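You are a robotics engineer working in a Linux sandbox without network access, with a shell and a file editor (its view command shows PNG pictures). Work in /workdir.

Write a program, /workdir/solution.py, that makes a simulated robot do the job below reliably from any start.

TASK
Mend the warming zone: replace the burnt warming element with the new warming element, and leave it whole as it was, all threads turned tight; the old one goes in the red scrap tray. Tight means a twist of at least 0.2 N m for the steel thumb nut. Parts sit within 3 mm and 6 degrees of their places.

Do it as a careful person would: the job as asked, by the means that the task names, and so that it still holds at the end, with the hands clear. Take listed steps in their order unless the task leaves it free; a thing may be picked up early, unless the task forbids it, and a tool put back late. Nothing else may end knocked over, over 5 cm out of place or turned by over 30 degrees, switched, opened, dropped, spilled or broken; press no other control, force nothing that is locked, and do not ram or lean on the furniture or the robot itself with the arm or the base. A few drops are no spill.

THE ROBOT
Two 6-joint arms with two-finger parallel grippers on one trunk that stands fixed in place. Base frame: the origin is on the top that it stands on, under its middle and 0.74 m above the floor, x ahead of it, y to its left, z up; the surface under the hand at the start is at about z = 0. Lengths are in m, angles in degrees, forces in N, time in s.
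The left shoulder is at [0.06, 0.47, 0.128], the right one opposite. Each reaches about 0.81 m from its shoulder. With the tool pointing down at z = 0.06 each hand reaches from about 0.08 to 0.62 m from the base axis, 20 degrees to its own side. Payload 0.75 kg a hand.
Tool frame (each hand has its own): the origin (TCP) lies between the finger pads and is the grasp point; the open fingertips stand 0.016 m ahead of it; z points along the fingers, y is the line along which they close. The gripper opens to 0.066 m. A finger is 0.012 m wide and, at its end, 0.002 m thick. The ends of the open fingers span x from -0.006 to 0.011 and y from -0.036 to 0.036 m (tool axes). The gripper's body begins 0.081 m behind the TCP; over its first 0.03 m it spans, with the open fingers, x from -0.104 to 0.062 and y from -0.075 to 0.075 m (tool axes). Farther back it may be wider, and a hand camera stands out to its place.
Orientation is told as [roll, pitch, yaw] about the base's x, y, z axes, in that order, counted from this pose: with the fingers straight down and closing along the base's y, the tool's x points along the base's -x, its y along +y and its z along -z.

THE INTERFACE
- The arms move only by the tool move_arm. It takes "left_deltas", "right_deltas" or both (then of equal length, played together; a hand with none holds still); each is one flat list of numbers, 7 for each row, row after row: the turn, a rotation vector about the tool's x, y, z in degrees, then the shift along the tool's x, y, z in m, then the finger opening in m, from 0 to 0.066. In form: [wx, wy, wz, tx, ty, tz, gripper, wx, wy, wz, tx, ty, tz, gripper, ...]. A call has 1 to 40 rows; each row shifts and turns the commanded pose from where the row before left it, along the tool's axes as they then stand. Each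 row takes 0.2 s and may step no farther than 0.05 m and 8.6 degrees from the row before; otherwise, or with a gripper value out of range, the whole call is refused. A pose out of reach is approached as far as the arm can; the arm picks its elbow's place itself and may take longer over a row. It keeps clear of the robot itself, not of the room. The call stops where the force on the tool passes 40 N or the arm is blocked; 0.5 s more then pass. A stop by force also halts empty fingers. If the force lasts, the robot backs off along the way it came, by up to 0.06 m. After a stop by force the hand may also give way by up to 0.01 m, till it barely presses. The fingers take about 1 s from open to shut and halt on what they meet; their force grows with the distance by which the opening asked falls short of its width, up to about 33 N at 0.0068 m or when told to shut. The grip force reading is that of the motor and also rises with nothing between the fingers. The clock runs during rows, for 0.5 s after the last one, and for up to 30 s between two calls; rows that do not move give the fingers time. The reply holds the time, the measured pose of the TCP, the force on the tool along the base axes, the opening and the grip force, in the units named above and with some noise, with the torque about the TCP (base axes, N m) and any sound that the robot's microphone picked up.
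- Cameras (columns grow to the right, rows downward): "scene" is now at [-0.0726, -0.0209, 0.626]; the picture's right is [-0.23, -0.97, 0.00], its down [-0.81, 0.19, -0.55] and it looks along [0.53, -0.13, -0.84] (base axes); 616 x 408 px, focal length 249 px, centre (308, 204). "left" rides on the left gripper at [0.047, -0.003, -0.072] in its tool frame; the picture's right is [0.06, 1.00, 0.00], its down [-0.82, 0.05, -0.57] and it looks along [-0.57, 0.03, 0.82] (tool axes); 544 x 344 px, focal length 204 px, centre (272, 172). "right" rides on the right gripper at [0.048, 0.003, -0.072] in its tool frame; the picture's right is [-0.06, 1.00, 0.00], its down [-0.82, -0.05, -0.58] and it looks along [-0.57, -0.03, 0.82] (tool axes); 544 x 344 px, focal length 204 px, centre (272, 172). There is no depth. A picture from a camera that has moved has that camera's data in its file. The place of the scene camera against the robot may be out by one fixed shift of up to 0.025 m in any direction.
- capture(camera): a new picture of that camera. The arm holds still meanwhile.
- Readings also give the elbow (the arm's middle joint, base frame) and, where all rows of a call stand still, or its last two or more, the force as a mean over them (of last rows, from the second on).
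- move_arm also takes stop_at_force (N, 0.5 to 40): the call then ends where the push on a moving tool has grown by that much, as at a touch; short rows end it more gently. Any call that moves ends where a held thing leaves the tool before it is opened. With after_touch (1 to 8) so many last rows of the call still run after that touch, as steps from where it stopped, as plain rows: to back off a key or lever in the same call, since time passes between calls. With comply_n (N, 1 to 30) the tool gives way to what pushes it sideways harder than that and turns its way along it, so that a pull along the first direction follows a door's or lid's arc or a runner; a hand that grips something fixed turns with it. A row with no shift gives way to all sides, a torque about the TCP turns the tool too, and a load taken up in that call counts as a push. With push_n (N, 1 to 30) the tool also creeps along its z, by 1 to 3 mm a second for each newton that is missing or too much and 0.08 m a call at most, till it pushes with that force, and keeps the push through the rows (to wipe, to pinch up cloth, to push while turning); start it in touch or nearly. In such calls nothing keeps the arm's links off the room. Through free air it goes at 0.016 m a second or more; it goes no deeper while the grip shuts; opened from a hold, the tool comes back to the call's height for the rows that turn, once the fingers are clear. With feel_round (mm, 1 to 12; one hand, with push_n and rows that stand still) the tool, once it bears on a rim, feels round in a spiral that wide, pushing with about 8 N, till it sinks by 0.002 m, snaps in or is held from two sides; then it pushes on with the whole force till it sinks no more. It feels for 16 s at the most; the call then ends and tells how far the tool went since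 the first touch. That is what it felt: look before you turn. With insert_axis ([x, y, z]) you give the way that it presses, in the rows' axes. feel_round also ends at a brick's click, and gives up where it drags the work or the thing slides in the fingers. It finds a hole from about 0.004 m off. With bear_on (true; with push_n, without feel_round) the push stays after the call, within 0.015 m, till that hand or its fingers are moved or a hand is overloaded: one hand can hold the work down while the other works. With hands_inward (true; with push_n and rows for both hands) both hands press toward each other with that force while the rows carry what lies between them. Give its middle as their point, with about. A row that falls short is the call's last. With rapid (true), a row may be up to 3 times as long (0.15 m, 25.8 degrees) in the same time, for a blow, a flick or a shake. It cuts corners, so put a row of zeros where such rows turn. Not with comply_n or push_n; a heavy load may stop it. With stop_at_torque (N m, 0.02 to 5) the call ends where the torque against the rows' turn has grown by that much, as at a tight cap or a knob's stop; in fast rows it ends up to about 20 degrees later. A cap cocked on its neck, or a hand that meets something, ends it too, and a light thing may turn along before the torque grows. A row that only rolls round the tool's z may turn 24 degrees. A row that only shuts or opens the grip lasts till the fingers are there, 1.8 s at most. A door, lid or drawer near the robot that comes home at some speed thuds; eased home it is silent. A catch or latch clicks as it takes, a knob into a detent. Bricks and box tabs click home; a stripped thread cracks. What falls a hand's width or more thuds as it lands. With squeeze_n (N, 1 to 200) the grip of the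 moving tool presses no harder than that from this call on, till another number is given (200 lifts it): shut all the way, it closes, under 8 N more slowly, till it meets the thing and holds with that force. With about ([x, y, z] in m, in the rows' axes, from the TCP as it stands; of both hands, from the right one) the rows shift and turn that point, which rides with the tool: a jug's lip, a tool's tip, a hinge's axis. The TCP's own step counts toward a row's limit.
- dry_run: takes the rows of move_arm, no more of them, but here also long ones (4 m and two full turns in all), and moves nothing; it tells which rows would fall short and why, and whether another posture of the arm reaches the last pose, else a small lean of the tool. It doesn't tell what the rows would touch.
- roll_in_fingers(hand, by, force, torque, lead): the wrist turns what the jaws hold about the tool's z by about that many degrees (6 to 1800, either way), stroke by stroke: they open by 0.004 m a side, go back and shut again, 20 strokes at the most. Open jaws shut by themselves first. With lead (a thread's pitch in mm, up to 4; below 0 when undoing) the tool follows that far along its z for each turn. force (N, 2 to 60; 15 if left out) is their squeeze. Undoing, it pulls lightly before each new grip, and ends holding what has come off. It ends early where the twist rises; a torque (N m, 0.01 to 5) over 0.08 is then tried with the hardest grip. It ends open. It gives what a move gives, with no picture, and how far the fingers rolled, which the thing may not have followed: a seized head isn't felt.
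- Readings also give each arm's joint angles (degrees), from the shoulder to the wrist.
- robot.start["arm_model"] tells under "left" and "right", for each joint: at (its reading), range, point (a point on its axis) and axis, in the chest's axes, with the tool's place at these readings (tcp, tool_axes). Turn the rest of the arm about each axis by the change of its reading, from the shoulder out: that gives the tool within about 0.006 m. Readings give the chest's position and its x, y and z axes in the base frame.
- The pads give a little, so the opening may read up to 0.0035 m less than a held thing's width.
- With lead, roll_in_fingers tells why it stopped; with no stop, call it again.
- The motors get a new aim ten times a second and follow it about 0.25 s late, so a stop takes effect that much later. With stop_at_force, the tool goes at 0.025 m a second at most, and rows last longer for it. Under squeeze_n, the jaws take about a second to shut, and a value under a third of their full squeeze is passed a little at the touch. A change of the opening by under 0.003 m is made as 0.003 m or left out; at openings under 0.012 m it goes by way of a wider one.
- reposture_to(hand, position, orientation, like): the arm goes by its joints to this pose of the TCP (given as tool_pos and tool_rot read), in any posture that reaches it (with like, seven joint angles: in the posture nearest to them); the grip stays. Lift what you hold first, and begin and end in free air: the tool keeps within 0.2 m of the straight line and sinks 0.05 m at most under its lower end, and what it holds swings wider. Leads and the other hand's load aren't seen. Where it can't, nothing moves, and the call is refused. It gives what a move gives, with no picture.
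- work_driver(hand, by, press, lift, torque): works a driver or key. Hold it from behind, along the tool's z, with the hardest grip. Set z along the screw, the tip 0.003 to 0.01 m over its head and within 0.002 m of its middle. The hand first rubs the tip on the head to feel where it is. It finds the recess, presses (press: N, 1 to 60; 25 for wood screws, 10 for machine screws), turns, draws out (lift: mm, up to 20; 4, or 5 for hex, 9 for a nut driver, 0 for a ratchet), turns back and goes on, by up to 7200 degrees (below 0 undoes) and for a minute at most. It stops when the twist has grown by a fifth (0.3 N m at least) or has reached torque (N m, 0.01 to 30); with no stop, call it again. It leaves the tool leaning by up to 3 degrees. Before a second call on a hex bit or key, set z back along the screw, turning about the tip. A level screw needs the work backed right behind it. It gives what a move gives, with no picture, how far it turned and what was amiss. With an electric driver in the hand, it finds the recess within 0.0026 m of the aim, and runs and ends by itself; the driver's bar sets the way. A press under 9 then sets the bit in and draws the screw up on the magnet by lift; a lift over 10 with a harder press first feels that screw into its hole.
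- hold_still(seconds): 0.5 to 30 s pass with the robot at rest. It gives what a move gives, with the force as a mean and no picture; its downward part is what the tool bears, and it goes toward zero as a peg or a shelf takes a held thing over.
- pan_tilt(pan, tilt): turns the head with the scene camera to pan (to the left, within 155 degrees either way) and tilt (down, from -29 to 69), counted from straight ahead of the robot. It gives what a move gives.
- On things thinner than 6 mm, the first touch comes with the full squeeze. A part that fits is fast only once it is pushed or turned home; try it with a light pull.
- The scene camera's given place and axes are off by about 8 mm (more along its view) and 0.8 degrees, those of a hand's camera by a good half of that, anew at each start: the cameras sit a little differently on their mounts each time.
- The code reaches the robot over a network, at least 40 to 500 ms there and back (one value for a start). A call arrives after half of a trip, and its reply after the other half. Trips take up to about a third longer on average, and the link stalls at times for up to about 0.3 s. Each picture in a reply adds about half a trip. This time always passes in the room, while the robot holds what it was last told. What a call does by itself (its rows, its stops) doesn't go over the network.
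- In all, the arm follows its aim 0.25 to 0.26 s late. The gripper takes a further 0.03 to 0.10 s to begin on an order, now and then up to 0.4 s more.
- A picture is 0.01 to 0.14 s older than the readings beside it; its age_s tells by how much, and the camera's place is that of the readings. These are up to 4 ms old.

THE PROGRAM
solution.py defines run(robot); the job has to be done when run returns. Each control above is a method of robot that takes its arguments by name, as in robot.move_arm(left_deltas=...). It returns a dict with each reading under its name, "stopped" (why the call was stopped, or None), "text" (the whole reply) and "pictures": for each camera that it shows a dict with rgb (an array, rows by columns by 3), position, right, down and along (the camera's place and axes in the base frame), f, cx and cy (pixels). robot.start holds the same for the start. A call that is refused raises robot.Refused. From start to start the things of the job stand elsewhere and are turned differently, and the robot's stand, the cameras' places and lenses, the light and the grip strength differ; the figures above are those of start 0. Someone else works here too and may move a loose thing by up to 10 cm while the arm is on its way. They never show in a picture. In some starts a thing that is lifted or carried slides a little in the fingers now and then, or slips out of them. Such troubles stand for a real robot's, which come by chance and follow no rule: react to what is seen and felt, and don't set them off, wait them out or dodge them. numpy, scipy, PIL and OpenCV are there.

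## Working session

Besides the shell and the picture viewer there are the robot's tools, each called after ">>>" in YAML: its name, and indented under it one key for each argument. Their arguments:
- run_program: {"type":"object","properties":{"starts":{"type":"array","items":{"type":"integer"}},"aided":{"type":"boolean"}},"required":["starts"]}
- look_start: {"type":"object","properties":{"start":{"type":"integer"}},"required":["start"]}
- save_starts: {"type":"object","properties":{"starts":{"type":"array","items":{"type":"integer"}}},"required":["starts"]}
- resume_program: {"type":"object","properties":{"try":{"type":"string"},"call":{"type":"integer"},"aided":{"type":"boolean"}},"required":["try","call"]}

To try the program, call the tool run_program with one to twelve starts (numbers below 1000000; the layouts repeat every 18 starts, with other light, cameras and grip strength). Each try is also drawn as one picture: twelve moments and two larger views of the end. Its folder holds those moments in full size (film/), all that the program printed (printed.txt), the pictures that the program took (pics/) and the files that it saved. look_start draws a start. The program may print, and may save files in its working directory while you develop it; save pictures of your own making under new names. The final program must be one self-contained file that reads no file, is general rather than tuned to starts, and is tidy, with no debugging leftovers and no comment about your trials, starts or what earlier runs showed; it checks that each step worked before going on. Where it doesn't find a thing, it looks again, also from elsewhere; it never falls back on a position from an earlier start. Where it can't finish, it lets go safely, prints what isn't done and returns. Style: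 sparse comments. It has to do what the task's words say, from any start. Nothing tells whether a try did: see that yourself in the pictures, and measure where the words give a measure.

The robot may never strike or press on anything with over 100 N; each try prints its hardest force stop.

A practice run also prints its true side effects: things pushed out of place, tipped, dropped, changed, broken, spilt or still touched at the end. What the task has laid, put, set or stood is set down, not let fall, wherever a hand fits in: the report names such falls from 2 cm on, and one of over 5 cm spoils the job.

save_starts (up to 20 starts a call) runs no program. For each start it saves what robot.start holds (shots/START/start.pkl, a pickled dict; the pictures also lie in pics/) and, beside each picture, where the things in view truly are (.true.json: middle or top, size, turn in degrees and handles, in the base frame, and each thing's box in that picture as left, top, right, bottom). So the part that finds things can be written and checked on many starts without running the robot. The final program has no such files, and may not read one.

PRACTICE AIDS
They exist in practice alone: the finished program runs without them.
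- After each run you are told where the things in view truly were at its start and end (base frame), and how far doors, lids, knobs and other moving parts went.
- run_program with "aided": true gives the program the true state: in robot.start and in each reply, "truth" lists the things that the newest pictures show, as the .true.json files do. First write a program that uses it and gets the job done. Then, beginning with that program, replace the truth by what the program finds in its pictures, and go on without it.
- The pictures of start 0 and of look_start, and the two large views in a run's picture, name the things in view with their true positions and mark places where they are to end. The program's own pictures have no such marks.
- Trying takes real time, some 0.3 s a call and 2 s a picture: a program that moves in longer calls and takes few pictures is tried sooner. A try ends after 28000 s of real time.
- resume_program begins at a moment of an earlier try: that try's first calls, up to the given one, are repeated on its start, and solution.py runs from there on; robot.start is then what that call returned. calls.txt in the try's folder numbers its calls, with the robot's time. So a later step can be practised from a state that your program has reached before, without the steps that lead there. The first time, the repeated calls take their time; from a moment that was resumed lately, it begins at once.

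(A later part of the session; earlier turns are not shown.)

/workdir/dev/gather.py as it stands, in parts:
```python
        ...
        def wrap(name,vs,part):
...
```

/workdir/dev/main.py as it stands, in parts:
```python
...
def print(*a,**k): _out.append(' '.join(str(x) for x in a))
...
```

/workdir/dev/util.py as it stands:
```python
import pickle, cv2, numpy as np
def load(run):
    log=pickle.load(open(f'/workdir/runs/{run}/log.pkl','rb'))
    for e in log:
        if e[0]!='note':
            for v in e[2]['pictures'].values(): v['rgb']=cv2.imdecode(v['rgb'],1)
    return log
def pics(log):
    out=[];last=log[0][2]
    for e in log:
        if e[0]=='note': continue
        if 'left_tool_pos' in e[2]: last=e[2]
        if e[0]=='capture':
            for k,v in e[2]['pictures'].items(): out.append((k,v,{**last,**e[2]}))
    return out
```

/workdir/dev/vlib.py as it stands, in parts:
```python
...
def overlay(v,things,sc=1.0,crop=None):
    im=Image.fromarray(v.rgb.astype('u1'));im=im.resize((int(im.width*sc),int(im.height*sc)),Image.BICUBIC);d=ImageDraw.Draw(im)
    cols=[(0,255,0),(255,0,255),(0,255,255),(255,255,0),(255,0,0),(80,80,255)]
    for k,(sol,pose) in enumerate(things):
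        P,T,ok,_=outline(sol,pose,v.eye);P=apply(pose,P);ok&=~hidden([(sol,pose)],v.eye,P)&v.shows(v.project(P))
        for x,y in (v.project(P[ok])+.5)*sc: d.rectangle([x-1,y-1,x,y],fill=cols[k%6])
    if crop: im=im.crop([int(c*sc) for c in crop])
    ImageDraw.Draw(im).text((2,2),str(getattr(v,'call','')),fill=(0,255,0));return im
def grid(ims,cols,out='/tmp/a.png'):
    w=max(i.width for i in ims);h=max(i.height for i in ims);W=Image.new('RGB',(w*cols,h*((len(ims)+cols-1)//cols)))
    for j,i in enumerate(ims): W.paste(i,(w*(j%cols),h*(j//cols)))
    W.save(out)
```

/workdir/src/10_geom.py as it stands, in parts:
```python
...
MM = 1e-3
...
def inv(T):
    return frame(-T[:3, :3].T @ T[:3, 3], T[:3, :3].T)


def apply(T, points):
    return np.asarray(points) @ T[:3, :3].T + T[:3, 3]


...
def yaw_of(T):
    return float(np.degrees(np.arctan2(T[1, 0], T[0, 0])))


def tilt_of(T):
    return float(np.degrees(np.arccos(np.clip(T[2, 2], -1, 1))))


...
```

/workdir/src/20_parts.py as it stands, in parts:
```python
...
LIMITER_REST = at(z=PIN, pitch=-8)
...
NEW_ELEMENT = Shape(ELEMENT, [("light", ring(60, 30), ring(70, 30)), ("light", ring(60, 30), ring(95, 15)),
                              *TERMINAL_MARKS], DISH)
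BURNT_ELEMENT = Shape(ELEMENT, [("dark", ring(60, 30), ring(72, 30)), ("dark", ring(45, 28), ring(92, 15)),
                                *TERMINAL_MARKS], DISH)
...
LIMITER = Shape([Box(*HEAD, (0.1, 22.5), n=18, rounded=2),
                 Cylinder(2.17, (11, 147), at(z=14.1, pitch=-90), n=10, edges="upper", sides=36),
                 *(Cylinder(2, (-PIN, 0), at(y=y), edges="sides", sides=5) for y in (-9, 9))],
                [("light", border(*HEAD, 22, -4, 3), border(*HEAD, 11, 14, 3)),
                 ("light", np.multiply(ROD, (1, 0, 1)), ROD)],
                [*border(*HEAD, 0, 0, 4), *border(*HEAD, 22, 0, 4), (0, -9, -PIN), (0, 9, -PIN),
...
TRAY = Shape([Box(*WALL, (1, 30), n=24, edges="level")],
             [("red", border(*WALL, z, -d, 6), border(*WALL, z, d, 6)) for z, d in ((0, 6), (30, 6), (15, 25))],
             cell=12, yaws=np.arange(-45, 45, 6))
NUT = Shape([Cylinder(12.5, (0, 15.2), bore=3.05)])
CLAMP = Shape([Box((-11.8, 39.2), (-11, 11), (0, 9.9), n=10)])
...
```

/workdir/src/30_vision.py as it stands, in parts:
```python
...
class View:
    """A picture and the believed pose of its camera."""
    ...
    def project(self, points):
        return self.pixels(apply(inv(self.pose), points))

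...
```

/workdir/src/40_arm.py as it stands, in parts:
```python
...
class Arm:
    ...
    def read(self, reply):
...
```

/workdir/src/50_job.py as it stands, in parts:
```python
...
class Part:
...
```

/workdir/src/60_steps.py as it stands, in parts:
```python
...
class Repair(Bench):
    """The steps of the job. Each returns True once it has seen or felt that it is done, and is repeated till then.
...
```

```bash
cd /workdir; cat src/60_steps.py
```

```text
# ---------------------------------------------------------------- the repair

class Repair(Bench):
    """The steps of the job. Each returns True once it has seen or felt that it is done, and is repeated till then.

    The nuts are only backed off, so that the clamps lift over their cheeks and swing aside on their studs.
    """

    SLACKEN, SWING, STROKE = 5.6, 90.0, 315.0
    TIGHT, FIRM, WRIST_FRICTION = 0.2, 0.37, 0.045

    def __init__(self, robot):
        super().__init__(robot)
        self.backed = {arm: 0.0 for arm in self.arms}
        self.plugged = True
        self.troubles = Trouble, robot.Refused
        self.fitter = self.scrapper = None

    def survey(self):
        for arm in self.arms:
            arm.calibrate(self.robot.start["pictures"][arm.side])
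        self.find_board()
        self.anchor(self.left)
        self.use(None)
        self.find_walls(self.overview())
        self.burnt.pose, self.limiter.pose = self.board @ ELEMENT_SEAT, self.board @ LIMITER_SEAT
        for arm in self.arms:
            self.clamps[arm].pose, self.nuts[arm].pose = (self.stud(arm) @ at(z=z) for z in (CLAMP_Z, NUT_Z))
        return True

    def take_stock(self):
        self.use(None)
        for part, arm in ((self.new, self.left), (self.tray, self.right)):
            if not self.seek_from_head(part):
                self.find(arm, part)
        self.fitter, self.scrapper = self.nearest(self.new.pose), self.nearest(self.tray.pose)
        return True

    def offset(self, part, seat):
        """Millimetres sideways and upward, and degrees of tilt and of turn, that a part is off its seat."""
        miss = inv(seat) @ part.pose
        return np.linalg.norm(miss[:2, 3]) / MM, miss[2, 3] / MM, tilt_of(miss), abs(yaw_of(miss))

    # ---- nuts and clamps

    def come_to_stud(self, arm):
        self.use(arm)
        if len(arm.drift.seen) < 2:
            self.anchor(arm)
        above = arm.within_reach(self.stud(arm) @ hand([0, 0, 0.115], 0))
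        if np.linalg.norm(gap(above, arm.pose)[:2]) > 0.04:
            arm.rise()
        arm.move(above, grip=0.04)
        return self.look(arm)

    def grip_nut(self, arm, ahead):
        """Grip the nut with the wrist placed so that it can turn by that many degrees."""
        self.nuts[arm].pose = self.stud(arm) @ at(z=NUT_Z + np.clip(self.backed[arm], 0, 6))
        low = arm.pose[2, 3] < self.nuts[arm].pose[2, 3] + 0.03
        arm.roll(-ahead / 2 - np.degrees(arm.q[5]) * np.sign(arm.chain.axes[5, 2]))
        goal = hand(apply(self.nuts[arm].pose, [0, 0, 0.02]), heading(arm.pose))
        if not low:
            arm.settle(raised(goal, 0.02), 1.5, 1)
            self.look(arm)
        if arm.settle(goal, 0.9, 3, speed=0.03) > 3:
            raise Trouble(f"the fingers don't get round the {arm.side} nut")
        arm.jaws(0.0)
        if abs(arm.width - 0.0243) > 0.0025:
            raise Trouble(f"the fingers missed the {arm.side} nut")
        arm.relax()

    def spin(self, arm, height):
        """Run the nut up or down its stud, to so many millimetres above where it was."""
        while abs(height - self.backed[arm]) > 0.04:
            by = np.clip((height - self.backed[arm]) / PITCH * 360, -self.STROKE, self.STROKE)
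            self.grip_nut(arm, by)
            went = arm.roll(by)
            arm.jaws(0.036)
            self.backed[arm] += went / 360 * PITCH
            if went / by < 0.5:
                raise Trouble(f"the {arm.side} nut doesn't turn")

    def find_clamp(self, arm, view):
        """The clamp's angle outward from its place, and its height above it."""
        clamp, stud = self.clamps[arm], self.stud(arm)
        guesses = [at(z=CLAMP_Z)] + [at(z=CLAMP_Z + CHEEK, yaw=a * arm.sign) for a in range(-16, 130, 8)]
        fit = max((Fit([view], CLAMP, stud @ guess, spread(0.5, [0.7, 0.7, 5]), self.things(clamp), (4, 3, 2))
                   for guess in guesses), key=lambda fit: fit.support / (fit.seen + 15))
        if fit.share < 0.35:
            raise Trouble(f"the {clamp.name} isn't to be seen")
        clamp.pose = fit.pose
        return yaw_of(inv(stud) @ clamp.pose) * arm.sign, clamp.pose[2, 3] / MM - CLAMP_Z

    def swing(self, arm, angle):
        """Take the clamp by its free end and turn it about the stud, just above the cheeks."""
        clamp, stud = self.clamps[arm], self.stud(arm)
        grasp = hand([0.029, 0, 0.0185], 0)

        def held(a, lift):
            return stud @ at(z=CLAMP_Z + lift, yaw=a * arm.sign) @ grasp

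        arm.rise(0.105)
        arm.move(held(yaw_of(inv(stud) @ clamp.pose) * arm.sign, 42), grip=0.044)
        now, lift = self.find_clamp(arm, self.look(arm))
        if abs(now - angle) < (20 if angle else 4.5) and (angle or lift < 2):
            return True
        arm.settle(held(now, lift + 18), 1.5, 1, speed=0.06)
        arm.settle(held(now, lift), 0.8, 3, upright=0.8, speed=0.03)
        arm.jaws(0.0)
        if abs(arm.width - 0.021) > 0.002:
            raise Trouble(f"the fingers missed the {clamp.name}")
        grasp = inv(stud @ at(z=CLAMP_Z + lift, yaw=now * arm.sign)) @ arm.pose
        for _ in range(4):
            if lift < CHEEK + 0.5:
                lift += arm.feel(CHEEK + 1.2 - lift)
        first = now + np.clip(angle - now, -10, 10)
        arm.move(held(first, CHEEK + 1.2), spin=15)
        if abs(arm.moment[2]) < 0.3:
            arm.move(*(held(a, CHEEK + 0.8) for a in np.linspace(first, angle, 13)[1:]))
        now = yaw_of(inv(stud) @ arm.pose @ inv(grasp)) * arm.sign
        if not angle and now < 12:
            arm.settle(held(0, CHEEK), 0.7, 2)
            arm.feel(-CHEEK - 4)
        clamp.pose = stud @ at(z=CLAMP_Z + CHEEK * (now > 12), yaw=now * arm.sign)
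        self.release(arm)
        return False

    def unclamp(self, arm):
        self.come_to_stud(arm)
        for more in (0, 0.3, 0.7):
            self.spin(arm, max(self.SLACKEN + more, self.backed[arm]))
            if any(self.swing(arm, self.SWING) for _ in range(3)):
                return True
        raise Trouble(f"the {arm.side} clamp doesn't swing aside")

    def clamp(self, arm):
        self.come_to_stud(arm)
        return any(self.swing(arm, 0) for _ in range(2))

    def wind(self, arm):
        """Turn the nut in small steps till it is firm or the fingers slip; returns the twist that it took."""
        self.grip_nut(arm, -self.STROKE)
        twists, turned, stiff = [0.0, 0.0], 0.0, 0.0
        while turned < self.STROKE - 12 and stiff < 66 and min(twists[-2:]) < self.FIRM:
            step = 12 if max(twists) < 0.1 else 3 if twists[-1] < self.FIRM else 1
            arm.roll(-step)
            turned, stiff = turned + step, stiff + step * (step < 12)
            twists.append(arm.moment[2] - self.WRIST_FRICTION)
        arm.relax()
        arm.jaws(0.036)
        return sorted(twists)[-2]

    def tighten(self, arm):
        self.come_to_stud(arm)
        self.spin(arm, min(self.backed[arm], 0.2))
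        twists = []
        while len(twists) < 3 and max(twists, default=0) < 0.9 * self.FIRM:
            twists.append(self.wind(arm))
        arm.rise(0.105)
        if max(twists) < self.TIGHT + 0.02:
            raise Trouble(f"the {arm.side} nut took only {max(twists):.2f} N m")
        print(f"The {arm.side} nut is tight at {max(twists):.2f} N m.")
        return True

    # ---- the limiter

    def limiter_seated(self):
        aside, above, tilt, turn = self.offset(self.limiter, self.board @ LIMITER_SEAT)
        return aside < 3 and above < 4 and tilt < 8 and turn < 6

    def unplug_limiter(self):
        limiter, seat = self.limiter, self.board @ LIMITER_SEAT
        arm = self.nearest(seat)
        if not arm.load:
            self.find(arm, limiter)
            footprint = apply(limiter.pose, LIMITER.underside) * [1, 1, 0] + 0.005 * UP
            if clearance(self.obstacles(limiter), footprint).min() > 0:
                return True
            self.take(arm, limiter)
        if self.limiter_seated():
            start = arm.pose[2, 3]
            arm.feel(PIN + 2)
            for _ in range(8):
                if arm.pose[2, 3] - start < 0.004 and arm.force[2] > -32:
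                    arm.press(4 * UP)
            self.look(arm)
            if self.offset(limiter, seat)[1] < 2.5:
                self.release(arm)
                raise Trouble("the limiter doesn't come out")
        self.plugged = False
        self.put_aside(arm)
        return False

    def enter_socket(self, arm, seat):
        for _ in range(4):
            self.bring(arm, seat @ at(z=PIN + 3), 0.45, 3, -PIN * MM * UP)
            arm.feel(-self.offset(self.limiter, seat)[1] - 2, step=2)
            self.look(arm)
            if self.offset(self.limiter, seat)[1] > PIN - 2.5:
                arm.send([arm.command] * 4, push_n=10, feel_round=4, insert_axis=(-arm.pose[2, :3]).round(4).tolist())
                arm.command = arm.reading
                self.look(arm)
            aside, above, _, _ = self.offset(self.limiter, seat)
            if above < PIN - 2.5 and aside < 2.5:
                return
            arm.feel(6)
        self.put_aside(arm)
        raise Trouble("the limiter's pins don't find their socket")

    def plug_limiter(self):
        limiter, seat = self.limiter, self.board @ LIMITER_SEAT
        arm = self.nearest(seat)
        if not arm.load:
            self.find(arm, limiter)
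            if self.plugged and self.limiter_seated():
                return True
            self.take(arm, limiter, seat)
        if abs(arm.hold[1, 1]) < 0.7 or self.grasp_room(arm, limiter, seat, inv(arm.hold)) < 0:
            self.put_aside(arm)
            return False
        if not self.limiter_seated():
            self.carry(arm, lambda: seat)
            self.enter_socket(arm, seat)
        for _ in range(12):
            snapped = "snap" in arm.text
            arm.press(-3.5 * UP)
            if snapped or np.linalg.norm(arm.force) > 32:
                break
        self.look(arm)
        self.plugged = self.offset(limiter, seat)[1] < 2
        self.release(arm)
        return False

    # ---- the elements

    def in_tray(self):
        aside, above, tilt, _ = self.offset(self.burnt, level(self.tray.pose))
        return aside < 48 and above < 12 and tilt < 7

    def tray_spot(self, arm):
        """A pose in the tray with the terminal toward a corner and room for the fingers."""
        away = frame(-0.007 * unit(inv(arm.hold)[:3, 3] * [1, 1, 0]))
        choices = [level(self.tray.pose, 0.004) @ at(yaw=a) @ away for a in (45, 135, 225, 315)]
        choices = [T for T in choices if arm.reaches(T @ inv(arm.hold))] or choices
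        return min(choices, key=lambda T: abs(wrap(yaw_of(T) - yaw_of(self.burnt.pose))))

    def scrap_burnt(self):
        arm = self.scrapper
        if not arm.load:
            self.take_stock()
            self.find(arm, self.burnt)
            if self.in_tray():
                return True
            self.take(arm, self.burnt)
        self.set_down(arm, self.carry(arm, partial(self.tray_spot, arm)))
        return False

    def element_seated(self):
        aside, above, tilt, turn = self.offset(self.new, self.board @ ELEMENT_SEAT)
        return aside < 2.6 and turn < 5 and above + 65 * np.radians(tilt) < 4.5

    def fit_new(self):
        arm, seat = self.fitter, self.board @ ELEMENT_SEAT
        if not arm.load:
            self.find(arm, self.new)
            if self.element_seated():
                return True
            self.take(arm, self.new, seat)
        self.carry(arm, lambda: seat)
        for x, y in ((0, 0), (0, 0), (1, 0), (-0.5, 0.9), (-0.5, -0.9)):
            self.bring(arm, seat @ at(x, y, 12), 0.5, 3, np.array([-0.03, 0, 0]))
            arm.feel(-18)
            self.look(arm)
            if self.element_seated():
                break
            arm.feel(6)
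        else:
            self.put_aside(arm)
            raise Trouble("the new element doesn't go into its seat")
        self.release(arm)
        return False

    # ---- the whole

    def inspect(self):
        self.find(self.fitter, self.new)
        self.find(self.nearest(self.board @ LIMITER_SEAT), self.limiter)
        self.use(None)
        if not self.element_seated() or not self.limiter_seated():
            raise Trouble("the new element or the limiter looks out of place")
        return True

    def steps(self):
        yield "finding the warming zone", self.survey
        for arm in self.arms:
            yield f"freeing the {arm.side} clamp", partial(self.unclamp, arm)
        yield "finding the new element and the tray", self.take_stock
        yield "taking out the limiter", self.unplug_limiter
        yield "scrapping the burnt element", self.scrap_burnt
        yield "fitting the new element", self.fit_new
        yield "plugging in the limiter", self.plug_limiter
        for arm in self.arms:
            yield f"putting back the {arm.side} clamp", partial(self.clamp, arm)
            yield f"tightening the {arm.side} nut", partial(self.tighten, arm)
        yield "the last inspection", self.inspect

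    def attempt(self, step):
        troubles = 0
        for _ in range(16):
            try:
                if step():
                    return True
            except self.troubles as trouble:
                print(f"Trouble: {trouble}.")
                troubles += 1
                if troubles > 8:
                    break
                self.recover(unload=troubles % 2 == 0)
        return False

    def recover(self, unload):
        """Get the hands free of the work; a load is kept, or put down to be taken anew."""
        for arm in self.arms:
            if unload and arm.holding:
                with suppress(*self.troubles):
                    self.put_aside(arm)
            if unload and arm.holding:
                with suppress(*self.troubles):
                    arm.feel(-arm.pose[2, 3] / MM, step=4)
            if (unload or not arm.holding) and (arm.load or arm.pose[2, 3] < 0.115):
                with suppress(*self.troubles):
                    self.release(arm)
                    arm.rise()

    def leave(self):
        self.recover(unload=True)
        for arm in self.arms:
            with suppress(*self.troubles):
                arm.rest()


def run(robot):
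    repair = Repair(robot)
    steps = list(repair.steps())
    while steps and repair.attempt(steps[0][1]):
        steps.pop(0)
    repair.leave()
    print("Not done: " + "; ".join(name for name, _ in steps) + "." if steps else "The warming zone is mended.")
```

```bash
cd /workdir; sed -n 308,357p src/40_arm.py; sed -n 1,135p src/50_job.py
```

```text
    def relax(self):
        self.aim([self.q + self.bias])

    def roll(self, degrees, rate=115.0, **options):
        """Turn the wrist alone, anticlockwise from above; returns how far it went."""
        before, n = self.q[5], int(np.ceil(abs(degrees) / (0.2 * rate)))
        self.send([self.command @ at(yaw=-degrees * k / n) for k in range(1, n + 1)], **options)
        return np.degrees(self.q[5] - before) * np.sign(self.chain.axes[5, 2])

    def jaws(self, opening):
        self.send([self.command] * 2, opening)

    def rise(self, height=0.125):
        if self.pose[2, 3] < height - 0.01:
            self.move(self.within_reach(raised(self.pose, height - self.pose[2, 3]), 1.2, 0.004), speed=0.1)

    def rest(self):
        goal = hand([0.34, 0.34 * self.sign, 0.23], -30 * self.sign)
        if apart(goal, self.pose) > 0.03:
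            self.rise()
            self.move(goal, speed=0.2, grip=self.OPEN)

    def picture(self):
        view = View(self.call("capture", camera=self.side)["pictures"][self.side])
        view.pose = self.pose @ self.mount
        view.blocked = finger_mask(view, self.mount, self.width)
        return view

    def calibrate(self, first):
        """Find where the camera truly sits on the hand, from the fingers in its pictures."""
        self.rest()
        found = [find_mount(view, self.mount, self.OPEN)
                 for view in (View(first), View(self.call("capture", camera=self.side)["pictures"][self.side]))]
        self.mount = max(found, key=lambda mount: mount[1])[0]

    def locate(self, view, board, others):
        """Correct the view, and what is known of the arm, by the board at its place."""
        error, covariance = self.error(self.q)
        A = adjoint(inv(board) @ frame(nudged(self.reading, error)[:3, 3]))
        covariance = A @ (covariance + spread(1, 0.4)) @ A.T
        fit = Fit([view], BOARD, board, covariance, others, (12, 6, 3, 2, 2))
        if fit.share < 0.55:
            again = Fit([view], BOARD, board, 4 * covariance, others, (40, 25, 12, 6, 3, 2, 2))
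            fit = again if again.share > fit.share + 0.1 else fit
        if fit.share < 0.35 or fit.support < 25:
            return False
        view.pose = board @ inv(fit.pose) @ view.pose
        noise = np.linalg.inv(A.T @ fit.information @ A + np.linalg.inv(spread(30, 10)))
        self.drift.add(self.q, *self.chain.forward(self.q), gap(view.pose @ inv(self.mount), self.reading), noise)
        return True


# ---------------------------------------------------------------- the bench

class Part:
    def __init__(self, name, shape, rest=np.eye(4)):
        self.name, self.shape, self.rest, self.pose = name, shape, rest, None


def level(T, height=0.0):
    return frame([T[0, 3], T[1, 3], height], euler(yaw=yaw_of(T)))


def rim_grasps():
    """Hand poses on an element's wall; the first two keep the terminal in the camera's sight."""
    ways = [(148, 1), (-148, -1)] + [(a, s) for a in (135, -135, 45, -45) for s in (1, -1)]
    return [at(yaw=a) @ hand([0.0602, 0, 0.0245], -90 * s) @ at(pitch=lean) @ at(-1, 0, -8)
            for lean in (0, 15, -15, 30, -30) for a, s in ways]


def head_grasps():
    """Hand poses on the limiter's head, leaning more and more toward the rod for a longer reach."""
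    return [at(z=7, pitch=-lean) @ hand([0, 0, 0.016], yaw) @ at(x=-1)
            for yaw in (0, 180) for lean in (0, 10, 20, 30)]


def flat_grasps(pose):
    """Hand poses on the flats of the limiter's head, beside the rod; the first lean least, now and with it upright."""
    grasps = [at(y=11 * side, z=11, roll=-side * angle) @ hand([0, 0, 0.01], yaw) @ at(x=-1)
              for angle in range(0, 181, 10) for side in (1, -1) for yaw in (90, -90)]
    return sorted(grasps, key=lambda grasp: max(lean_of(grasp), lean_of(pose @ grasp)))


def lean_of(T):
    return 180 - tilt_of(T)


def finger_points(opening):
    return np.array([(x, side * (opening / 2 / MM + y), 16 - h) for h in (0, 8, 16, 26, 38) for side in (1, -1)
                     for x, y in ((-3 - 0.36 * h, 1 + 0.1 * h), (7 + 0.2 * h, 2 + 0.43 * h))]) * MM


class Bench:
    """What is known of the things on the table, and the means to find, take and carry them."""

    def __init__(self, robot):
        self.robot = robot
        self.arms = self.left, self.right = [Arm(side, robot.start, self.call) for side in ("left", "right")]
        self.board = self.head = None
        self.burnt, self.new = Part("burnt element", BURNT_ELEMENT), Part("new element", NEW_ELEMENT)
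        self.limiter, self.tray = Part("limiter", LIMITER, LIMITER_REST), Part("scrap tray", TRAY)
        self.clamps = {arm: Part(f"{arm.side} clamp", CLAMP) for arm in self.arms}
        self.nuts = {arm: Part(f"{arm.side} nut", NUT) for arm in self.arms}
        self.parts = [self.burnt, self.new, self.limiter, self.tray, *self.clamps.values(), *self.nuts.values()]

    def call(self, control, **arguments):
        reply = getattr(self.robot, control)(**arguments)
        if control != "capture":
            for arm in self.arms:
                arm.read(reply)
        return reply

    def things(self, *without):
        return [(part.shape.solids, part.pose) for part in self.parts if part.pose is not None and part not in without]

    def obstacles(self, *without):
        return self.things(*without) + [(BOARD.solids, self.board), (ROBOT, np.eye(4))]

    def palm_room(self, poses, *without):
        """How near the gripper's body comes to things, or to what may stand behind the board."""
        palms = np.concatenate([apply(T, PALM) for T in poses])
        return clearance(self.obstacles(*without) + [(BACKDROP, self.board)], palms).min()

    def stud(self, arm):
        """The frame of the stud on this arm's side, x toward the element."""
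        return self.board @ at(y=STUD_Y * arm.sign, yaw=-90 * arm.sign)

    def nearest(self, pose):
        return min(self.arms, key=lambda arm: np.linalg.norm(pose[:3, 3] - arm.chain.points[0]))

    def use(self, arm):
        for other in self.arms:
            if other is not arm:
                other.rest()

    def overview(self):
        view = View(self.call("capture", camera="scene")["pictures"]["scene"])
        if self.head is not None:
            view.pose = self.board @ self.head
        for arm in self.arms:
            wrist, cube = apply(arm.pose, [0, 0, -0.2]), 0.035 * np.array(list(product((-1, 1), repeat=3)))
            view.cover(np.r_[apply(arm.pose, np.r_[PALM, finger_points(arm.width)]), wrist + cube])
            view.cover(np.r_[wrist + cube, arm.elbow + cube])
            if arm.load:
                underside = apply(arm.pose @ arm.hold, arm.load.shape.underside)
                view.cover(np.r_[underside, underside + 0.03 * UP])
        return view

    def find_board(self):
        """Turn the head till it sees the board; the head's pictures are set in place by it from then on."""
        self.head = None
        for pan, tilt in ((0, 60), (18, 55), (-18, 55), (0, 45)):
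            self.call("pan_tilt", pan=pan, tilt=tilt)
            view = self.overview()
            fit = search([view], BOARD, lying(BOARD, np.eye(4), (0.15, 0.55), (-0.35, 0.35)),
                         spread([10, 10, 15], [0.8, 0.8, 3]), keep=3)
            if fit.share > 0.4 and fit.likeness > 0.45:
                self.board = level(fit.pose) if self.board is None else self.board
                self.head = inv(fit.pose) @ view.pose
                view.pose = self.board @ self.head
                return view
        raise Trouble("the warming zone isn't in sight")

    def find_walls(self, view):
        """Take a wall to stand wherever the table's wood ends beside an arm."""
        def warmths(x, y):
            uv = view.project(np.stack(np.meshgrid(x, y, [0.0]), -1)[:, :, 0])
            return np.where(view.shows(uv), warmth(sample(view.smooth, uv)), -1)

        wood = np.percentile(warmths(np.arange(0.08, 0.4, 0.01), np.arange(-0.35, 0.35, 0.01)), 60)
        plate = np.median(warmth(sample(view.smooth, view.spots([self.board], border(*PLATE, 14, -12, 9) * MM))))
        beyond = np.arange(0.1, 0.3, 0.004)
        for arm in self.arms:
            row = warmths(np.arange(0.15, 0.55, 0.005), arm.chain.points[0, 1] + arm.sign * beyond)
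            wooden = (row > plate + 0.65 * (wood - plate)).sum(1) >= 10
            arm.chain.elbow_room = beyond[max(np.cumprod(wooden).sum() - 3, 0)]

    def anchor(self, arm):
        """Tie an arm's readings to the board; the first arm also says where the board stands."""
        self.use(arm)
        for x, y, z, yaw in ((-50, 50, 220, -45), (-60, 10, 170, 0), (0, 70, 150, -90)):
            arm.move(arm.within_reach(self.board @ hand(np.array([x, y * arm.sign, z]) * MM, yaw * arm.sign), spare=0.025))
            if not any(other.drift.seen for other in self.arms):
                view, (bx, by) = arm.picture(), self.board[:2, 3]
                fit = search([view], BOARD, lying(BOARD, np.eye(4), (bx - 0.07, bx + 0.07), (by - 0.07, by + 0.07)),
```

```bash
cd /workdir; cat dev/vlib.py dev/gather.py dev/sub.py dev/build.sh dev/drops.py; ls dev data
```

```text
exec(open('/workdir/dev/replay.py').read())
import pickle,time
from PIL import Image,ImageDraw
def views(run):
    out={}
    for d in pickle.load(open(f'/tmp/views_{run}.pkl','rb')):
        v=View(dict(rgb=d['rgb'],f=1,cx=0,cy=0,right=[1,0,0],down=[0,1,0],along=[0,0,1],position=[0,0,0]));v.__dict__.update(d);out[d['call']]=v
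    return out
def overlay(v,things,sc=1.0,crop=None):
    im=Image.fromarray(v.rgb.astype('u1'));im=im.resize((int(im.width*sc),int(im.height*sc)),Image.BICUBIC);d=ImageDraw.Draw(im)
    cols=[(0,255,0),(255,0,255),(0,255,255),(255,255,0),(255,0,0),(80,80,255)]
    for k,(sol,pose) in enumerate(things):
        P,T,ok,_=outline(sol,pose,v.eye);P=apply(pose,P);ok&=~hidden([(sol,pose)],v.eye,P)&v.shows(v.project(P))
        for x,y in (v.project(P[ok])+.5)*sc: d.rectangle([x-1,y-1,x,y],fill=cols[k%6])
    if crop: im=im.crop([int(c*sc) for c in crop])
    ImageDraw.Draw(im).text((2,2),str(getattr(v,'call','')),fill=(0,255,0));return im
def grid(ims,cols,out='/tmp/a.png'):
    w=max(i.width for i in ims);h=max(i.height for i in ims);W=Image.new('RGB',(w*cols,h*((len(ims)+cols-1)//cols)))
    for j,i in enumerate(ims): W.paste(i,(w*(j%cols),h*(j//cols)))
    W.save(out)
# gather.py RUN.. -> data/RUN.pkl : every view (with believed pose, parts' poses, truth) and which function used it
import sys,pickle,cv2,numpy as np,os;sys.path.insert(0,'/workdir/dev')
from rerun import rerun
os.makedirs('/workdir/data',exist_ok=True);os.chdir('/tmp')
for run in sys.argv[1:]:
    V={};uses=[];run,_,upto=run.partition(':')
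    def hook(G):
        def keep(s,v):
            if not hasattr(v,'call'): v.call=s.robot.n;v.side='scene';v.truth=[e for e in s.robot.log if e[0]=='capture'][-1][2].get('truth')
            b=[t for t in s.robot.start.get('truth') or [] if 'burnt' in t['name']]
            W=G['frame'](np.array(b[0]['centre'])*[1,1,0]+[.008,0,0])@G['inv'](s.board) if b else None
            V[v.call]=dict(png=cv2.imencode('.png',v.rgb.astype('u1'))[1],mask=np.packbits(v.blocked),pose=v.pose,f=v.f,centre=v.centre,call=v.call,side=v.side,truth=v.truth,W=W);return v.call
        def wrap(name,vs,part):
            old=getattr(G['Bench'],name,None)
            def w(s,*a,**k):
                poses={p.name:p.pose for p in s.parts};u=dict(fn=name,poses=poses,board=s.board,run=run,held=[x.load.name for x in s.arms if x.load],caller=[sys._getframe(i).f_code.co_name for i in (1,2,3)])
                if name!='overview': u.update(part=a[1].name,calls=[keep(s,v) for v in (a[0] if isinstance(a[0],list) else [a[0]])],args=a[2:]);uses.append(u)
                r=old(s,*a,**k)
                if name=='overview' and s.head is not None: u['calls']=[keep(s,r)];uses.append(u)
                return r
            setattr(G['Bench'],name,w)
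        for n in('seek','track','overview'): wrap(n,0,1)
    rerun(run,hook,int(upto or 10**9));pickle.dump((V,uses),open(f'/workdir/data/{run}.pkl','wb'));print(run,len(V),len(uses),flush=True)
def sub(p,a,b):
    p={'g':'10_geom','p':'20_parts','v':'30_vision','a':'40_arm','j':'50_job','s':'60_steps'}.get(p,p)
    p='/workdir/'+(p if '/' in p else 'src/'+p+'.py');s=open(p).read();assert s.count(a)==1,(p,s.count(a),a);open(p,'w').write(s.replace(a,b))
def swap(p,start,end,b):
    q={'g':'10_geom','p':'20_parts','v':'30_vision','a':'40_arm','j':'50_job','s':'60_steps'}[p];s=open(f'/workdir/src/{q}.py').read()
    i=s.index(start);j=s.index(end,i+len(start)) if end else len(s);open(f'/workdir/src/{q}.py','w').write(s[:i]+b+s[j:])
#!/bin/bash
# [X=dev/drops.py] build.sh [run call] : dev build with logger + trace
cd /workdir; cat src/[1-6]*.py dev/logger.py dev/trace.py $X dev/main.py > solution.py
[ -n "$1" ] && echo "_RESUME=('$1',$2)" >> solution.py
python3 -c "import solution"; date
# practice only: opens the fingers at random points of a carry, to exercise the recovery
_DROPS={'unplug_limiter':1,'scrap_burnt':1,'fit_new':1,'plug_limiter':2};_cur={}
_att2=Repair.attempt
def _attempt2(s,step):
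    n=getattr(step,'func',step).__name__
    if n in('clamp','tighten','inspect'): return True
    _cur.setdefault('rng',np.random.default_rng(int(s.robot.start['pictures']['scene']['rgb'].sum())));_cur['left']=_DROPS.get(n,0)
    return _att2(s,step)
Repair.attempt=_attempt2
_carry=Bench.carry
def _carry2(s,arm,where):
    rng=_cur['rng']
    if not _cur['left'] or arm.load is s.limiter and abs(arm.hold[1,1])<.7: return _carry(s,arm,where)
    _cur['left']-=1
    poses=s.route(arm,where());i=1 if rng.random()<.25 else rng.integers(1,len(poses)+1)
    arm.move(poses[0]@inv(arm.hold),speed=.05);s.look(arm)
    if i>1: arm.move(*(T@inv(arm.hold) for T in poses[1:i]),speed=.11)
    r=0
    if arm.load is s.limiter and rng.random()<.5:
        r=rng.choice([-1,1])*rng.uniform(15,32)
        with suppress(Trouble): arm.move(raised(poses[i-1],.004)@rolled(r)@inv(arm.hold))
    _p(s,'DROP',arm.load.name,i,'of',len(poses),'roll %.0f'%r)
    arm.jaws(arm.width+.012);arm.send([raised(arm.command,.02)]*2);arm.jaws(0.0);s.check_hold(arm)
    return _carry(s,arm,where)
Bench.carry=_carry2
data:
017_start7.pkl
017_start8.pkl
018_start12.pkl
018_start13.pkl
018_start14.pkl
018_start15.pkl
018_start16.pkl
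018_start17.pkl

dev:
base0.py
build.sh
cal.py
calfinger.py
calls.py
drops.py
dump.py
exp1.py
follows.py
gather.py
jumps.py
logger.py
main.py
mont.py
replay.py
rerun.py
state.py
steps.py
sub.py
tfind.py
tfollow.py
tq.py
trace.py
util.py
vlib.py
zoom.py
```

```bash
cd /workdir; cat dev/replay.py; cat dev/trace.py; cat > dev/ds.py <<'E'
# offline data set helpers
import pickle,time,glob,os,sys
for f in sorted(glob.glob('/workdir/src/[1-6]*.py')): exec(compile(open(f).read(),f,'exec'))
from PIL import Image,ImageDraw
exec(open('/workdir/dev/vlib.py').read().split('return out\n',1)[1])
def load(run):
    return pickle.load(open(f'/workdir/data/{run}.pkl','rb'))
def mkview(d):
    rgb=cv2.imdecode(d['png'],1)
    v=View(dict(rgb=rgb,f=1,cx=0,cy=0,right=[1,0,0],down=[0,1,0],along=[0,0,1],position=[0,0,0]))
    v.__dict__.update({k:d[k] for k in('pose','f','centre','call','side','truth','W')})
    v.blocked=np.unpackbits(d['mask'])[:rgb.shape[0]*rgb.shape[1]].reshape(rgb.shape[:2])>0
    return v
KEY={'burnt element':'burnt','new element':'new','limiter':'limiter','scrap tray':'tray'}
OFF={'burnt element':(-8,0,15),'new element':(-8,0,15),'limiter':(-68,0,7),'scrap tray':(0,0,15)}
def truth(v,name):
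    t=[t for t in v.truth or [] if KEY[name] in t['name']];return t[0] if t else None
def err(v,name,pose):
    t=truth(v,name)
    if t is None: return None
    P=v.W@pose;e=(apply(P,np.array(OFF[name])*MM)-t['centre'])/MM
    return e,wrap(yaw_of(P)-90-t['yaw'],90 if name=='scrap tray' else 360),tilt_of(P),t.get('tilt',0)
class A: pass
def bench(u):
    s=Repair.__new__(Repair);s.board=u['board'];s.arms=[]
    s.burnt,s.new=Part('burnt element',BURNT_ELEMENT),Part('new element',NEW_ELEMENT)
    s.limiter,s.tray=Part('limiter',LIMITER,LIMITER_REST),Part('scrap tray',TRAY)
    s.parts=[s.burnt,s.new,s.limiter,s.tray]+[Part(f'{a} clamp',CLAMP) for a in('left','right')]+[Part(f'{a} nut',NUT) for a in('left','right')]
    for p in s.parts: p.pose=u['poses'][p.name]
    s.by={p.name:p for p in s.parts}
    return s
RUNS=[os.path.basename(f)[:-4] for f in sorted(glob.glob('/workdir/data/*.pkl'))]
E
cat > /tmp/t.py <<'E'
exec(open('/workdir/dev/ds.py').read())
from collections import Counter
for run in RUNS:
    V,U=load(run);print(run,len(V),Counter((u['fn'],u.get('part'),len(u['calls']),V[u['calls'][0]]['side']=='scene') for u in U))
    last=None
    for u in U:
        if u['fn']=='seek' and u['part']=='limiter' and len(u['calls'])==2:
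            t=[t for t in V[u['calls'][-1]]['truth'] or [] if 'limiter' in t['name']]
            print('  ',u['calls'],t and (np.round(t[0]['centre'],3),t[0]['yaw'],t[0].get('tilt')))
E
python3 /tmp/t.py
```

```text
import sys,glob; sys.path.insert(0,'/workdir/dev')
for f in sorted(glob.glob('/workdir/src/[1-4]*.py')): exec(compile(open(f).read(),f,'exec'))
from util import *
np.set_printoptions(suppress=True,precision=2,linewidth=200)
class Fake: pass
def fm(e): return np.r_[e[:3]*1e3,np.degrees(e[3:])].round(2)
np.set_printoptions(suppress=True,precision=2,linewidth=200)
def fm(e): return np.r_[e[:3]*1e3,np.degrees(e[3:])].round(1)
def st(a,tag=''): print('  ',tag,a.side,'p',a.pose[:3,3]*1e3,'F',a.force,'M',a.moment,'w',a.width,a.stopped or '',[l for l in a.text.split('\n') if 'heard' in l])
_OFF={'burnt element':('burnt',(-8,0,15)),'new element':('new warm',(-8,0,15)),'limiter':('limiter',(-68,0,7)),'scrap tray':('tray',(0,0,15)),'left clamp':('clamp',(13.7,0,5)),'right clamp':('clamp',(13.7,0,5)),'left nut':('nut',(0,0,7.6)),'right nut':('nut',(0,0,7.6))}
def terr(job,part):
    e=[e for e in job.robot.log if e[0]=='capture'][-1][2].get('truth')
    if not e or part.pose is None: return ''
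    n,o=_OFF[part.name];c=apply(part.pose,np.array(o)*MM);sh=getattr(job,'_shift',None)
    t=[t for t in e if n in t['name'] and 'centre' in t]
    if not t: return 'T-'
    b=[t for t in job.robot.start['truth'] if 'burnt' in t['name']][0];Bt=frame(np.array(b['centre'])*[1,1,0]+[.008,0,0]);W=Bt@inv(job.board)
    c=apply(W,c);t=min(t,key=lambda t:np.linalg.norm(c-t['centre']))
    return 'err %s yaw %.0f tilt %.0f/%s'%(((c-t['centre'])*1e3).round(1),wrap(yaw_of(W@part.pose)-t['yaw']-(0 if n=='clamp' else 90),90 if n=='tray' else 360),tilt_of(part.pose),t['tilt'])
def _wrap(cls,name,after):
    f=getattr(cls,name)
    def g(self,*a,**k):
        r=f(self,*a,**k);after(self,r,*a,**k);return r
    setattr(cls,name,g)
_last={}
_search=search
def search(*a,**k):
    r=_search(*a,**k);_last['s']=_last.get('s',[])[-2:]+[r];return r
_fits=[]
_wrap(Fit,'__init__',lambda s,r,*a,**k:(_last.update(f=s),_fits.append(s),_fits.__delitem__(slice(0,-200))))
def _p(s,*a): print('  ',s.robot.n,*a)
def _fs(p): 
    f=[f for f in _fits if f.pose is p.pose];return '%.2f+%.2f w%.2f'%(f[-1].share,f[-1].likeness,f[-1].weakest) if f else '-'
_wrap(Bench,'seek',lambda s,r,v,p,x,y:abs(x[1]-x[0]-.24)>1e-6 and _p(s,'seek',len(v),p.name,_fs(p) if r else 'NO %.2f'%max(f.merit for f in _fits[-10:]),terr(s,p)))
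_wrap(Bench,'things_moved',lambda s,r,l:r and _p(s,'MOVED',[(p.name,terr(s,p)) for p in (s.new,s.tray,s.limiter)]))
_wrap(Bench,'choose_grasp',lambda s,r,a,p,t:_p(s,'grasp',a.side,'lean %.0f/%.0f'%(lean_of(r),lean_of(p.pose@r)),s.widths(p,r)[0],'room %.3f'%s.grasp_room(a,p,p.pose,r)))
_wrap(Bench,'track',lambda s,r,v,p,*a:_p(s,'track',p.name,_fs(p),terr(s,p)))
_wrap(Bench,'look',lambda s,r,a:a.load and _p(s,'hold',fm(untwist(a.hold@inv(_last.setdefault(('h',a.load.name),a.hold)))),terr(s,a.load)))
_wrap(Bench,'release',lambda s,r,a:[_last.pop(k) for k in list(_last) if k[0]=='h'])
_wrap(Bench,'route',lambda s,r,a,t:_p(s,'route n',len(r),'z %.3f'%max(T[2,3] for T in r),'to',t[:3,3],round(yaw_of(t))))
_wrap(Repair,'find_clamp',lambda s,r,a,v:_p(s,'clamp %.1f z %.1f'%r,terr(s,s.clamps[a])))
_wrap(Arm,'settle',lambda s,r,g,tol=.7,*a,**k:s.robot.note('settle',(tol,r)))
_wrap(Arm,'trim',lambda s,r,m,w:s.robot.note('trim',np.linalg.norm(w@m)*1e3))
_wrap(Arm,'locate',lambda s,r,*a:s.robot.note('locate',(r,_last['f'].share,_last['f'].support)))
Arm.robot=property(lambda s:s.call.__self__.robot)
_wrap(Bench,'find_walls',lambda s,r,v:_p(s,'walls',['%.3f'%a.chain.elbow_room for a in s.arms],'board',s.board[:2,3]*1e3))
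_wrap(Arm,'read',lambda s,r,rep:s.sign>0 and [_p(s,s.side,l) for l in rep['text'].split('\n') if 'heard' in l or 'leant' in l]+[_p(s,s.side,'STOP',s.stopped)if s.stopped else 0])
017_start7 11 Counter({('track', 'limiter', 1, False): 6, ('overview', None, 1, True): 3, ('seek', 'limiter', 1, False): 2, ('seek', 'new element', 1, True): 1, ('seek', 'scrap tray', 1, True): 1})
017_start8 26 Counter({('overview', None, 1, True): 8, ('track', 'new element', 1, False): 6, ('seek', 'scrap tray', 1, True): 4, ('seek', 'new element', 1, True): 3, ('track', 'limiter', 1, False): 3, ('track', 'burnt element', 1, False): 3, ('seek', 'limiter', 1, False): 2, ('seek', 'burnt element', 1, False): 2, ('seek', 'new element', 1, False): 2})
018_start12 42 Counter({('overview', None, 1, True): 15, ('track', 'limiter', 1, False): 6, ('track', 'burnt element', 1, False): 6, ('seek', 'new element', 1, True): 4, ('seek', 'scrap tray', 1, True): 4, ('seek', 'limiter', 1, False): 3, ('seek', 'limiter', 2, False): 3, ('seek', 'burnt element', 1, False): 3, ('seek', 'burnt element', 2, False): 3, ('seek', 'new element', 1, False): 1, ('seek', 'new element', 2, False): 1, ('track', 'new element', 1, False): 1})
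   [228, 230] (array([0.299, 0.015, 0.041]), -90.0, 0)
   [261, 263] (array([0.296, 0.022, 0.045]), -94.0, 4)
   [298, 300] (array([0.336, 0.275, 0.006]), -179.0, 8)
018_start13 85 Counter({('overview', None, 1, True): 26, ('track', 'limiter', 1, False): 21, ('seek', 'limiter', 1, False): 10, ('seek', 'limiter', 2, False): 9, ('track', 'burnt element', 1, False): 6, ('seek', 'new element', 1, True): 4, ('seek', 'scrap tray', 1, True): 4, ('seek', 'burnt element', 1, False): 3, ('seek', 'burnt element', 2, False): 3, ('track', 'new element', 1, False): 3, ('seek', 'new element', 1, False): 2, ('seek', 'new element', 2, False): 2})
   [179, 181] (array([0.299, 0.015, 0.041]), -90.0, 0)
   [216, 218] (array([0.134, 0.095, 0.03 ]), 98.0, 180)
   [255, 257] (array([0.271, 0.279, 0.016]), 0.0, 180)
   [435, 437] (array([0.271, 0.279, 0.016]), 0.0, 180)
   [466, 468] (array([0.274, 0.022, 0.056]), 84.0, 177)
   [497, 499] (array([0.271, 0.025, 0.056]), 84.0, 177)
   [536, 538] (array([0.289, 0.283, 0.016]), 31.0, 180)
   [577, 579] (array([0.252, 0.288, 0.016]), 24.0, 180)
   [645, 647] (array([0.298, 0.017, 0.058]), 90.0, 174)
018_start14 72 Counter({('overview', None, 1, True): 19, ('track', 'limiter', 1, False): 15, ('seek', 'limiter', 1, False): 7, ('seek', 'limiter', 2, False): 7, ('seek', 'new element', 1, True): 6, ('track', 'burnt element', 1, False): 6, ('track', 'new element', 1, False): 6, ('seek', 'scrap tray', 1, True): 5, ('seek', 'burnt element', 1, False): 3, ('seek', 'burnt element', 2, False): 3, ('seek', 'new element', 1, False): 3, ('seek', 'new element', 2, False): 3, ('seek', 'limiter', 1, True): 1})
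   [180, 182] (array([0.349, 0.065, 0.041]), -90.0, 0)
   [217, 219] (array([0.242, 0.077, 0.035]), -103.0, 37)
   [258, 260] (array([0.1  , 0.094, 0.006]), -120.0, 8)
   [437, 439] (array([0.089, 0.091, 0.006]), -122.0, 8)
   [467, 469] (array([0.091, 0.089, 0.006]), -125.0, 8)
   [494, 496] (array([0.137, 0.087, 0.006]), -115.0, 8)
   [549, 551] (array([0.349, 0.065, 0.041]), -90.0, 0)
018_start15 89 Counter({('seek', 'limiter', 1, False): 27, ('overview', None, 1, True): 19, ('track', 'limiter', 1, False): 13, ('seek', 'limiter', 2, False): 8, ('seek', 'new element', 1, True): 6, ('track', 'burnt element', 1, False): 6, ('track', 'new element', 1, False): 6, ('seek', 'scrap tray', 1, True): 4, ('seek', 'burnt element', 1, False): 3, ('seek', 'burnt element', 2, False): 3, ('seek', 'new element', 1, False): 3, ('seek', 'new element', 2, False): 3, ('seek', 'limiter', 1, True): 2})
   [167, 169] (array([0.299, 0.015, 0.041]), -90.0, 0)
   [202, 204] (array([0.293, 0.074, 0.061]), 93.0, 156)
   [246, 248] (array([0.185, 0.253, 0.016]), 60.0, 180)
   [412, 414] (array([0.185, 0.253, 0.016]), 60.0, 180)
   [425, 427] (array([0.249, 0.251, 0.016]), 54.0, 180)
   [455, 457] (array([0.247, 0.246, 0.016]), 56.0, 180)
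   [509, 511] (array([0.278, 0.095, 0.033]), -6.0, 90)
   [521, 523] (array([0.278, 0.095, 0.033]), -6.0, 90)
018_start16 74 Counter({('overview', None, 1, True): 21, ('track', 'limiter', 1, False): 12, ('track', 'new element', 1, False): 9, ('seek', 'limiter', 1, False): 6, ('seek', 'limiter', 2, False): 6, ('track', 'burnt element', 1, False): 6, ('seek', 'new element', 1, True): 4, ('seek', 'scrap tray', 1, True): 4, ('seek', 'new element', 1, False): 4, ('seek', 'new element', 2, False): 4, ('seek', 'burnt element', 1, False): 3, ('seek', 'burnt element', 2, False): 3, ('seek', 'limiter', 1, True): 3})
   [170, 172] (array([0.349, 0.065, 0.041]), -90.0, 0)
   [206, 208] (array([0.343, 0.063, 0.045]), -92.0, 4)
   [247, 249] (array([0.383, 0.329, 0.006]), 180.0, 8)
   [456, 458] (array([0.383, 0.329, 0.006]), 180.0, 8)
   [483, 485] (array([0.349, 0.068, 0.042]), -92.0, 0)
   [522, 524] (array([0.349, 0.066, 0.042]), -91.0, 0)
018_start17 56 Counter({('overview', None, 1, True): 12, ('track', 'limiter', 1, False): 12, ('seek', 'limiter', 1, False): 7, ('seek', 'limiter', 2, False): 6, ('track', 'new element', 1, False): 6, ('seek', 'new element', 1, True): 3, ('seek', 'scrap tray', 1, True): 3, ('track', 'burnt element', 1, False): 3, ('seek', 'new element', 1, False): 3, ('seek', 'new element', 2, False): 3, ('seek', 'burnt element', 1, False): 2, ('seek', 'burnt element', 2, False): 2, ('seek', 'limiter', 1, True): 1})
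   [185, 187] (array([0.349, 0.065, 0.041]), -90.0, 0)
   [222, 224] (array([0.155, 0.081, 0.016]), 34.0, 180)
   [344, 346] (array([0.178, 0.07 , 0.016]), -12.0, 180)
   [374, 376] (array([0.299, 0.082, 0.051]), 77.0, 175)
   [398, 400] (array([0.316, 0.072, 0.055]), 79.0, 177)
   [462, 464] (array([0.35 , 0.065, 0.058]), 89.0, 174)
```

```bash
cd /workdir; cat > /tmp/t.py <<'E'
exec(open('/workdir/dev/ds.py').read())
ims=[]
for run,calls in [('018_start13',[216,218,255,257,466,468,645,647]),('018_start15',[202,204,509,511]),('018_start17',[222,224,374,376,462,464]),('018_start16',[247,249])]:
    V,U=load(run)
    for c in calls:
        v=mkview(V[c]);t=truth(v,'limiter')
        yaw=t['yaw']+90+(180 if t['tilt']>120 else 0)
        p=apply(inv(v.W),np.array(t['centre'])+0.05*np.array([np.cos(np.radians(yaw)),np.sin(np.radians(yaw)),0])*(t['tilt']!=90))
        x,y=v.project(p)
        im=overlay(v,[],2.5,(x-75,y-60,x+75,y+60));ims.append(im)
grid(ims,4)
E
python3 /tmp/t.py
```

```text
(no output)
```

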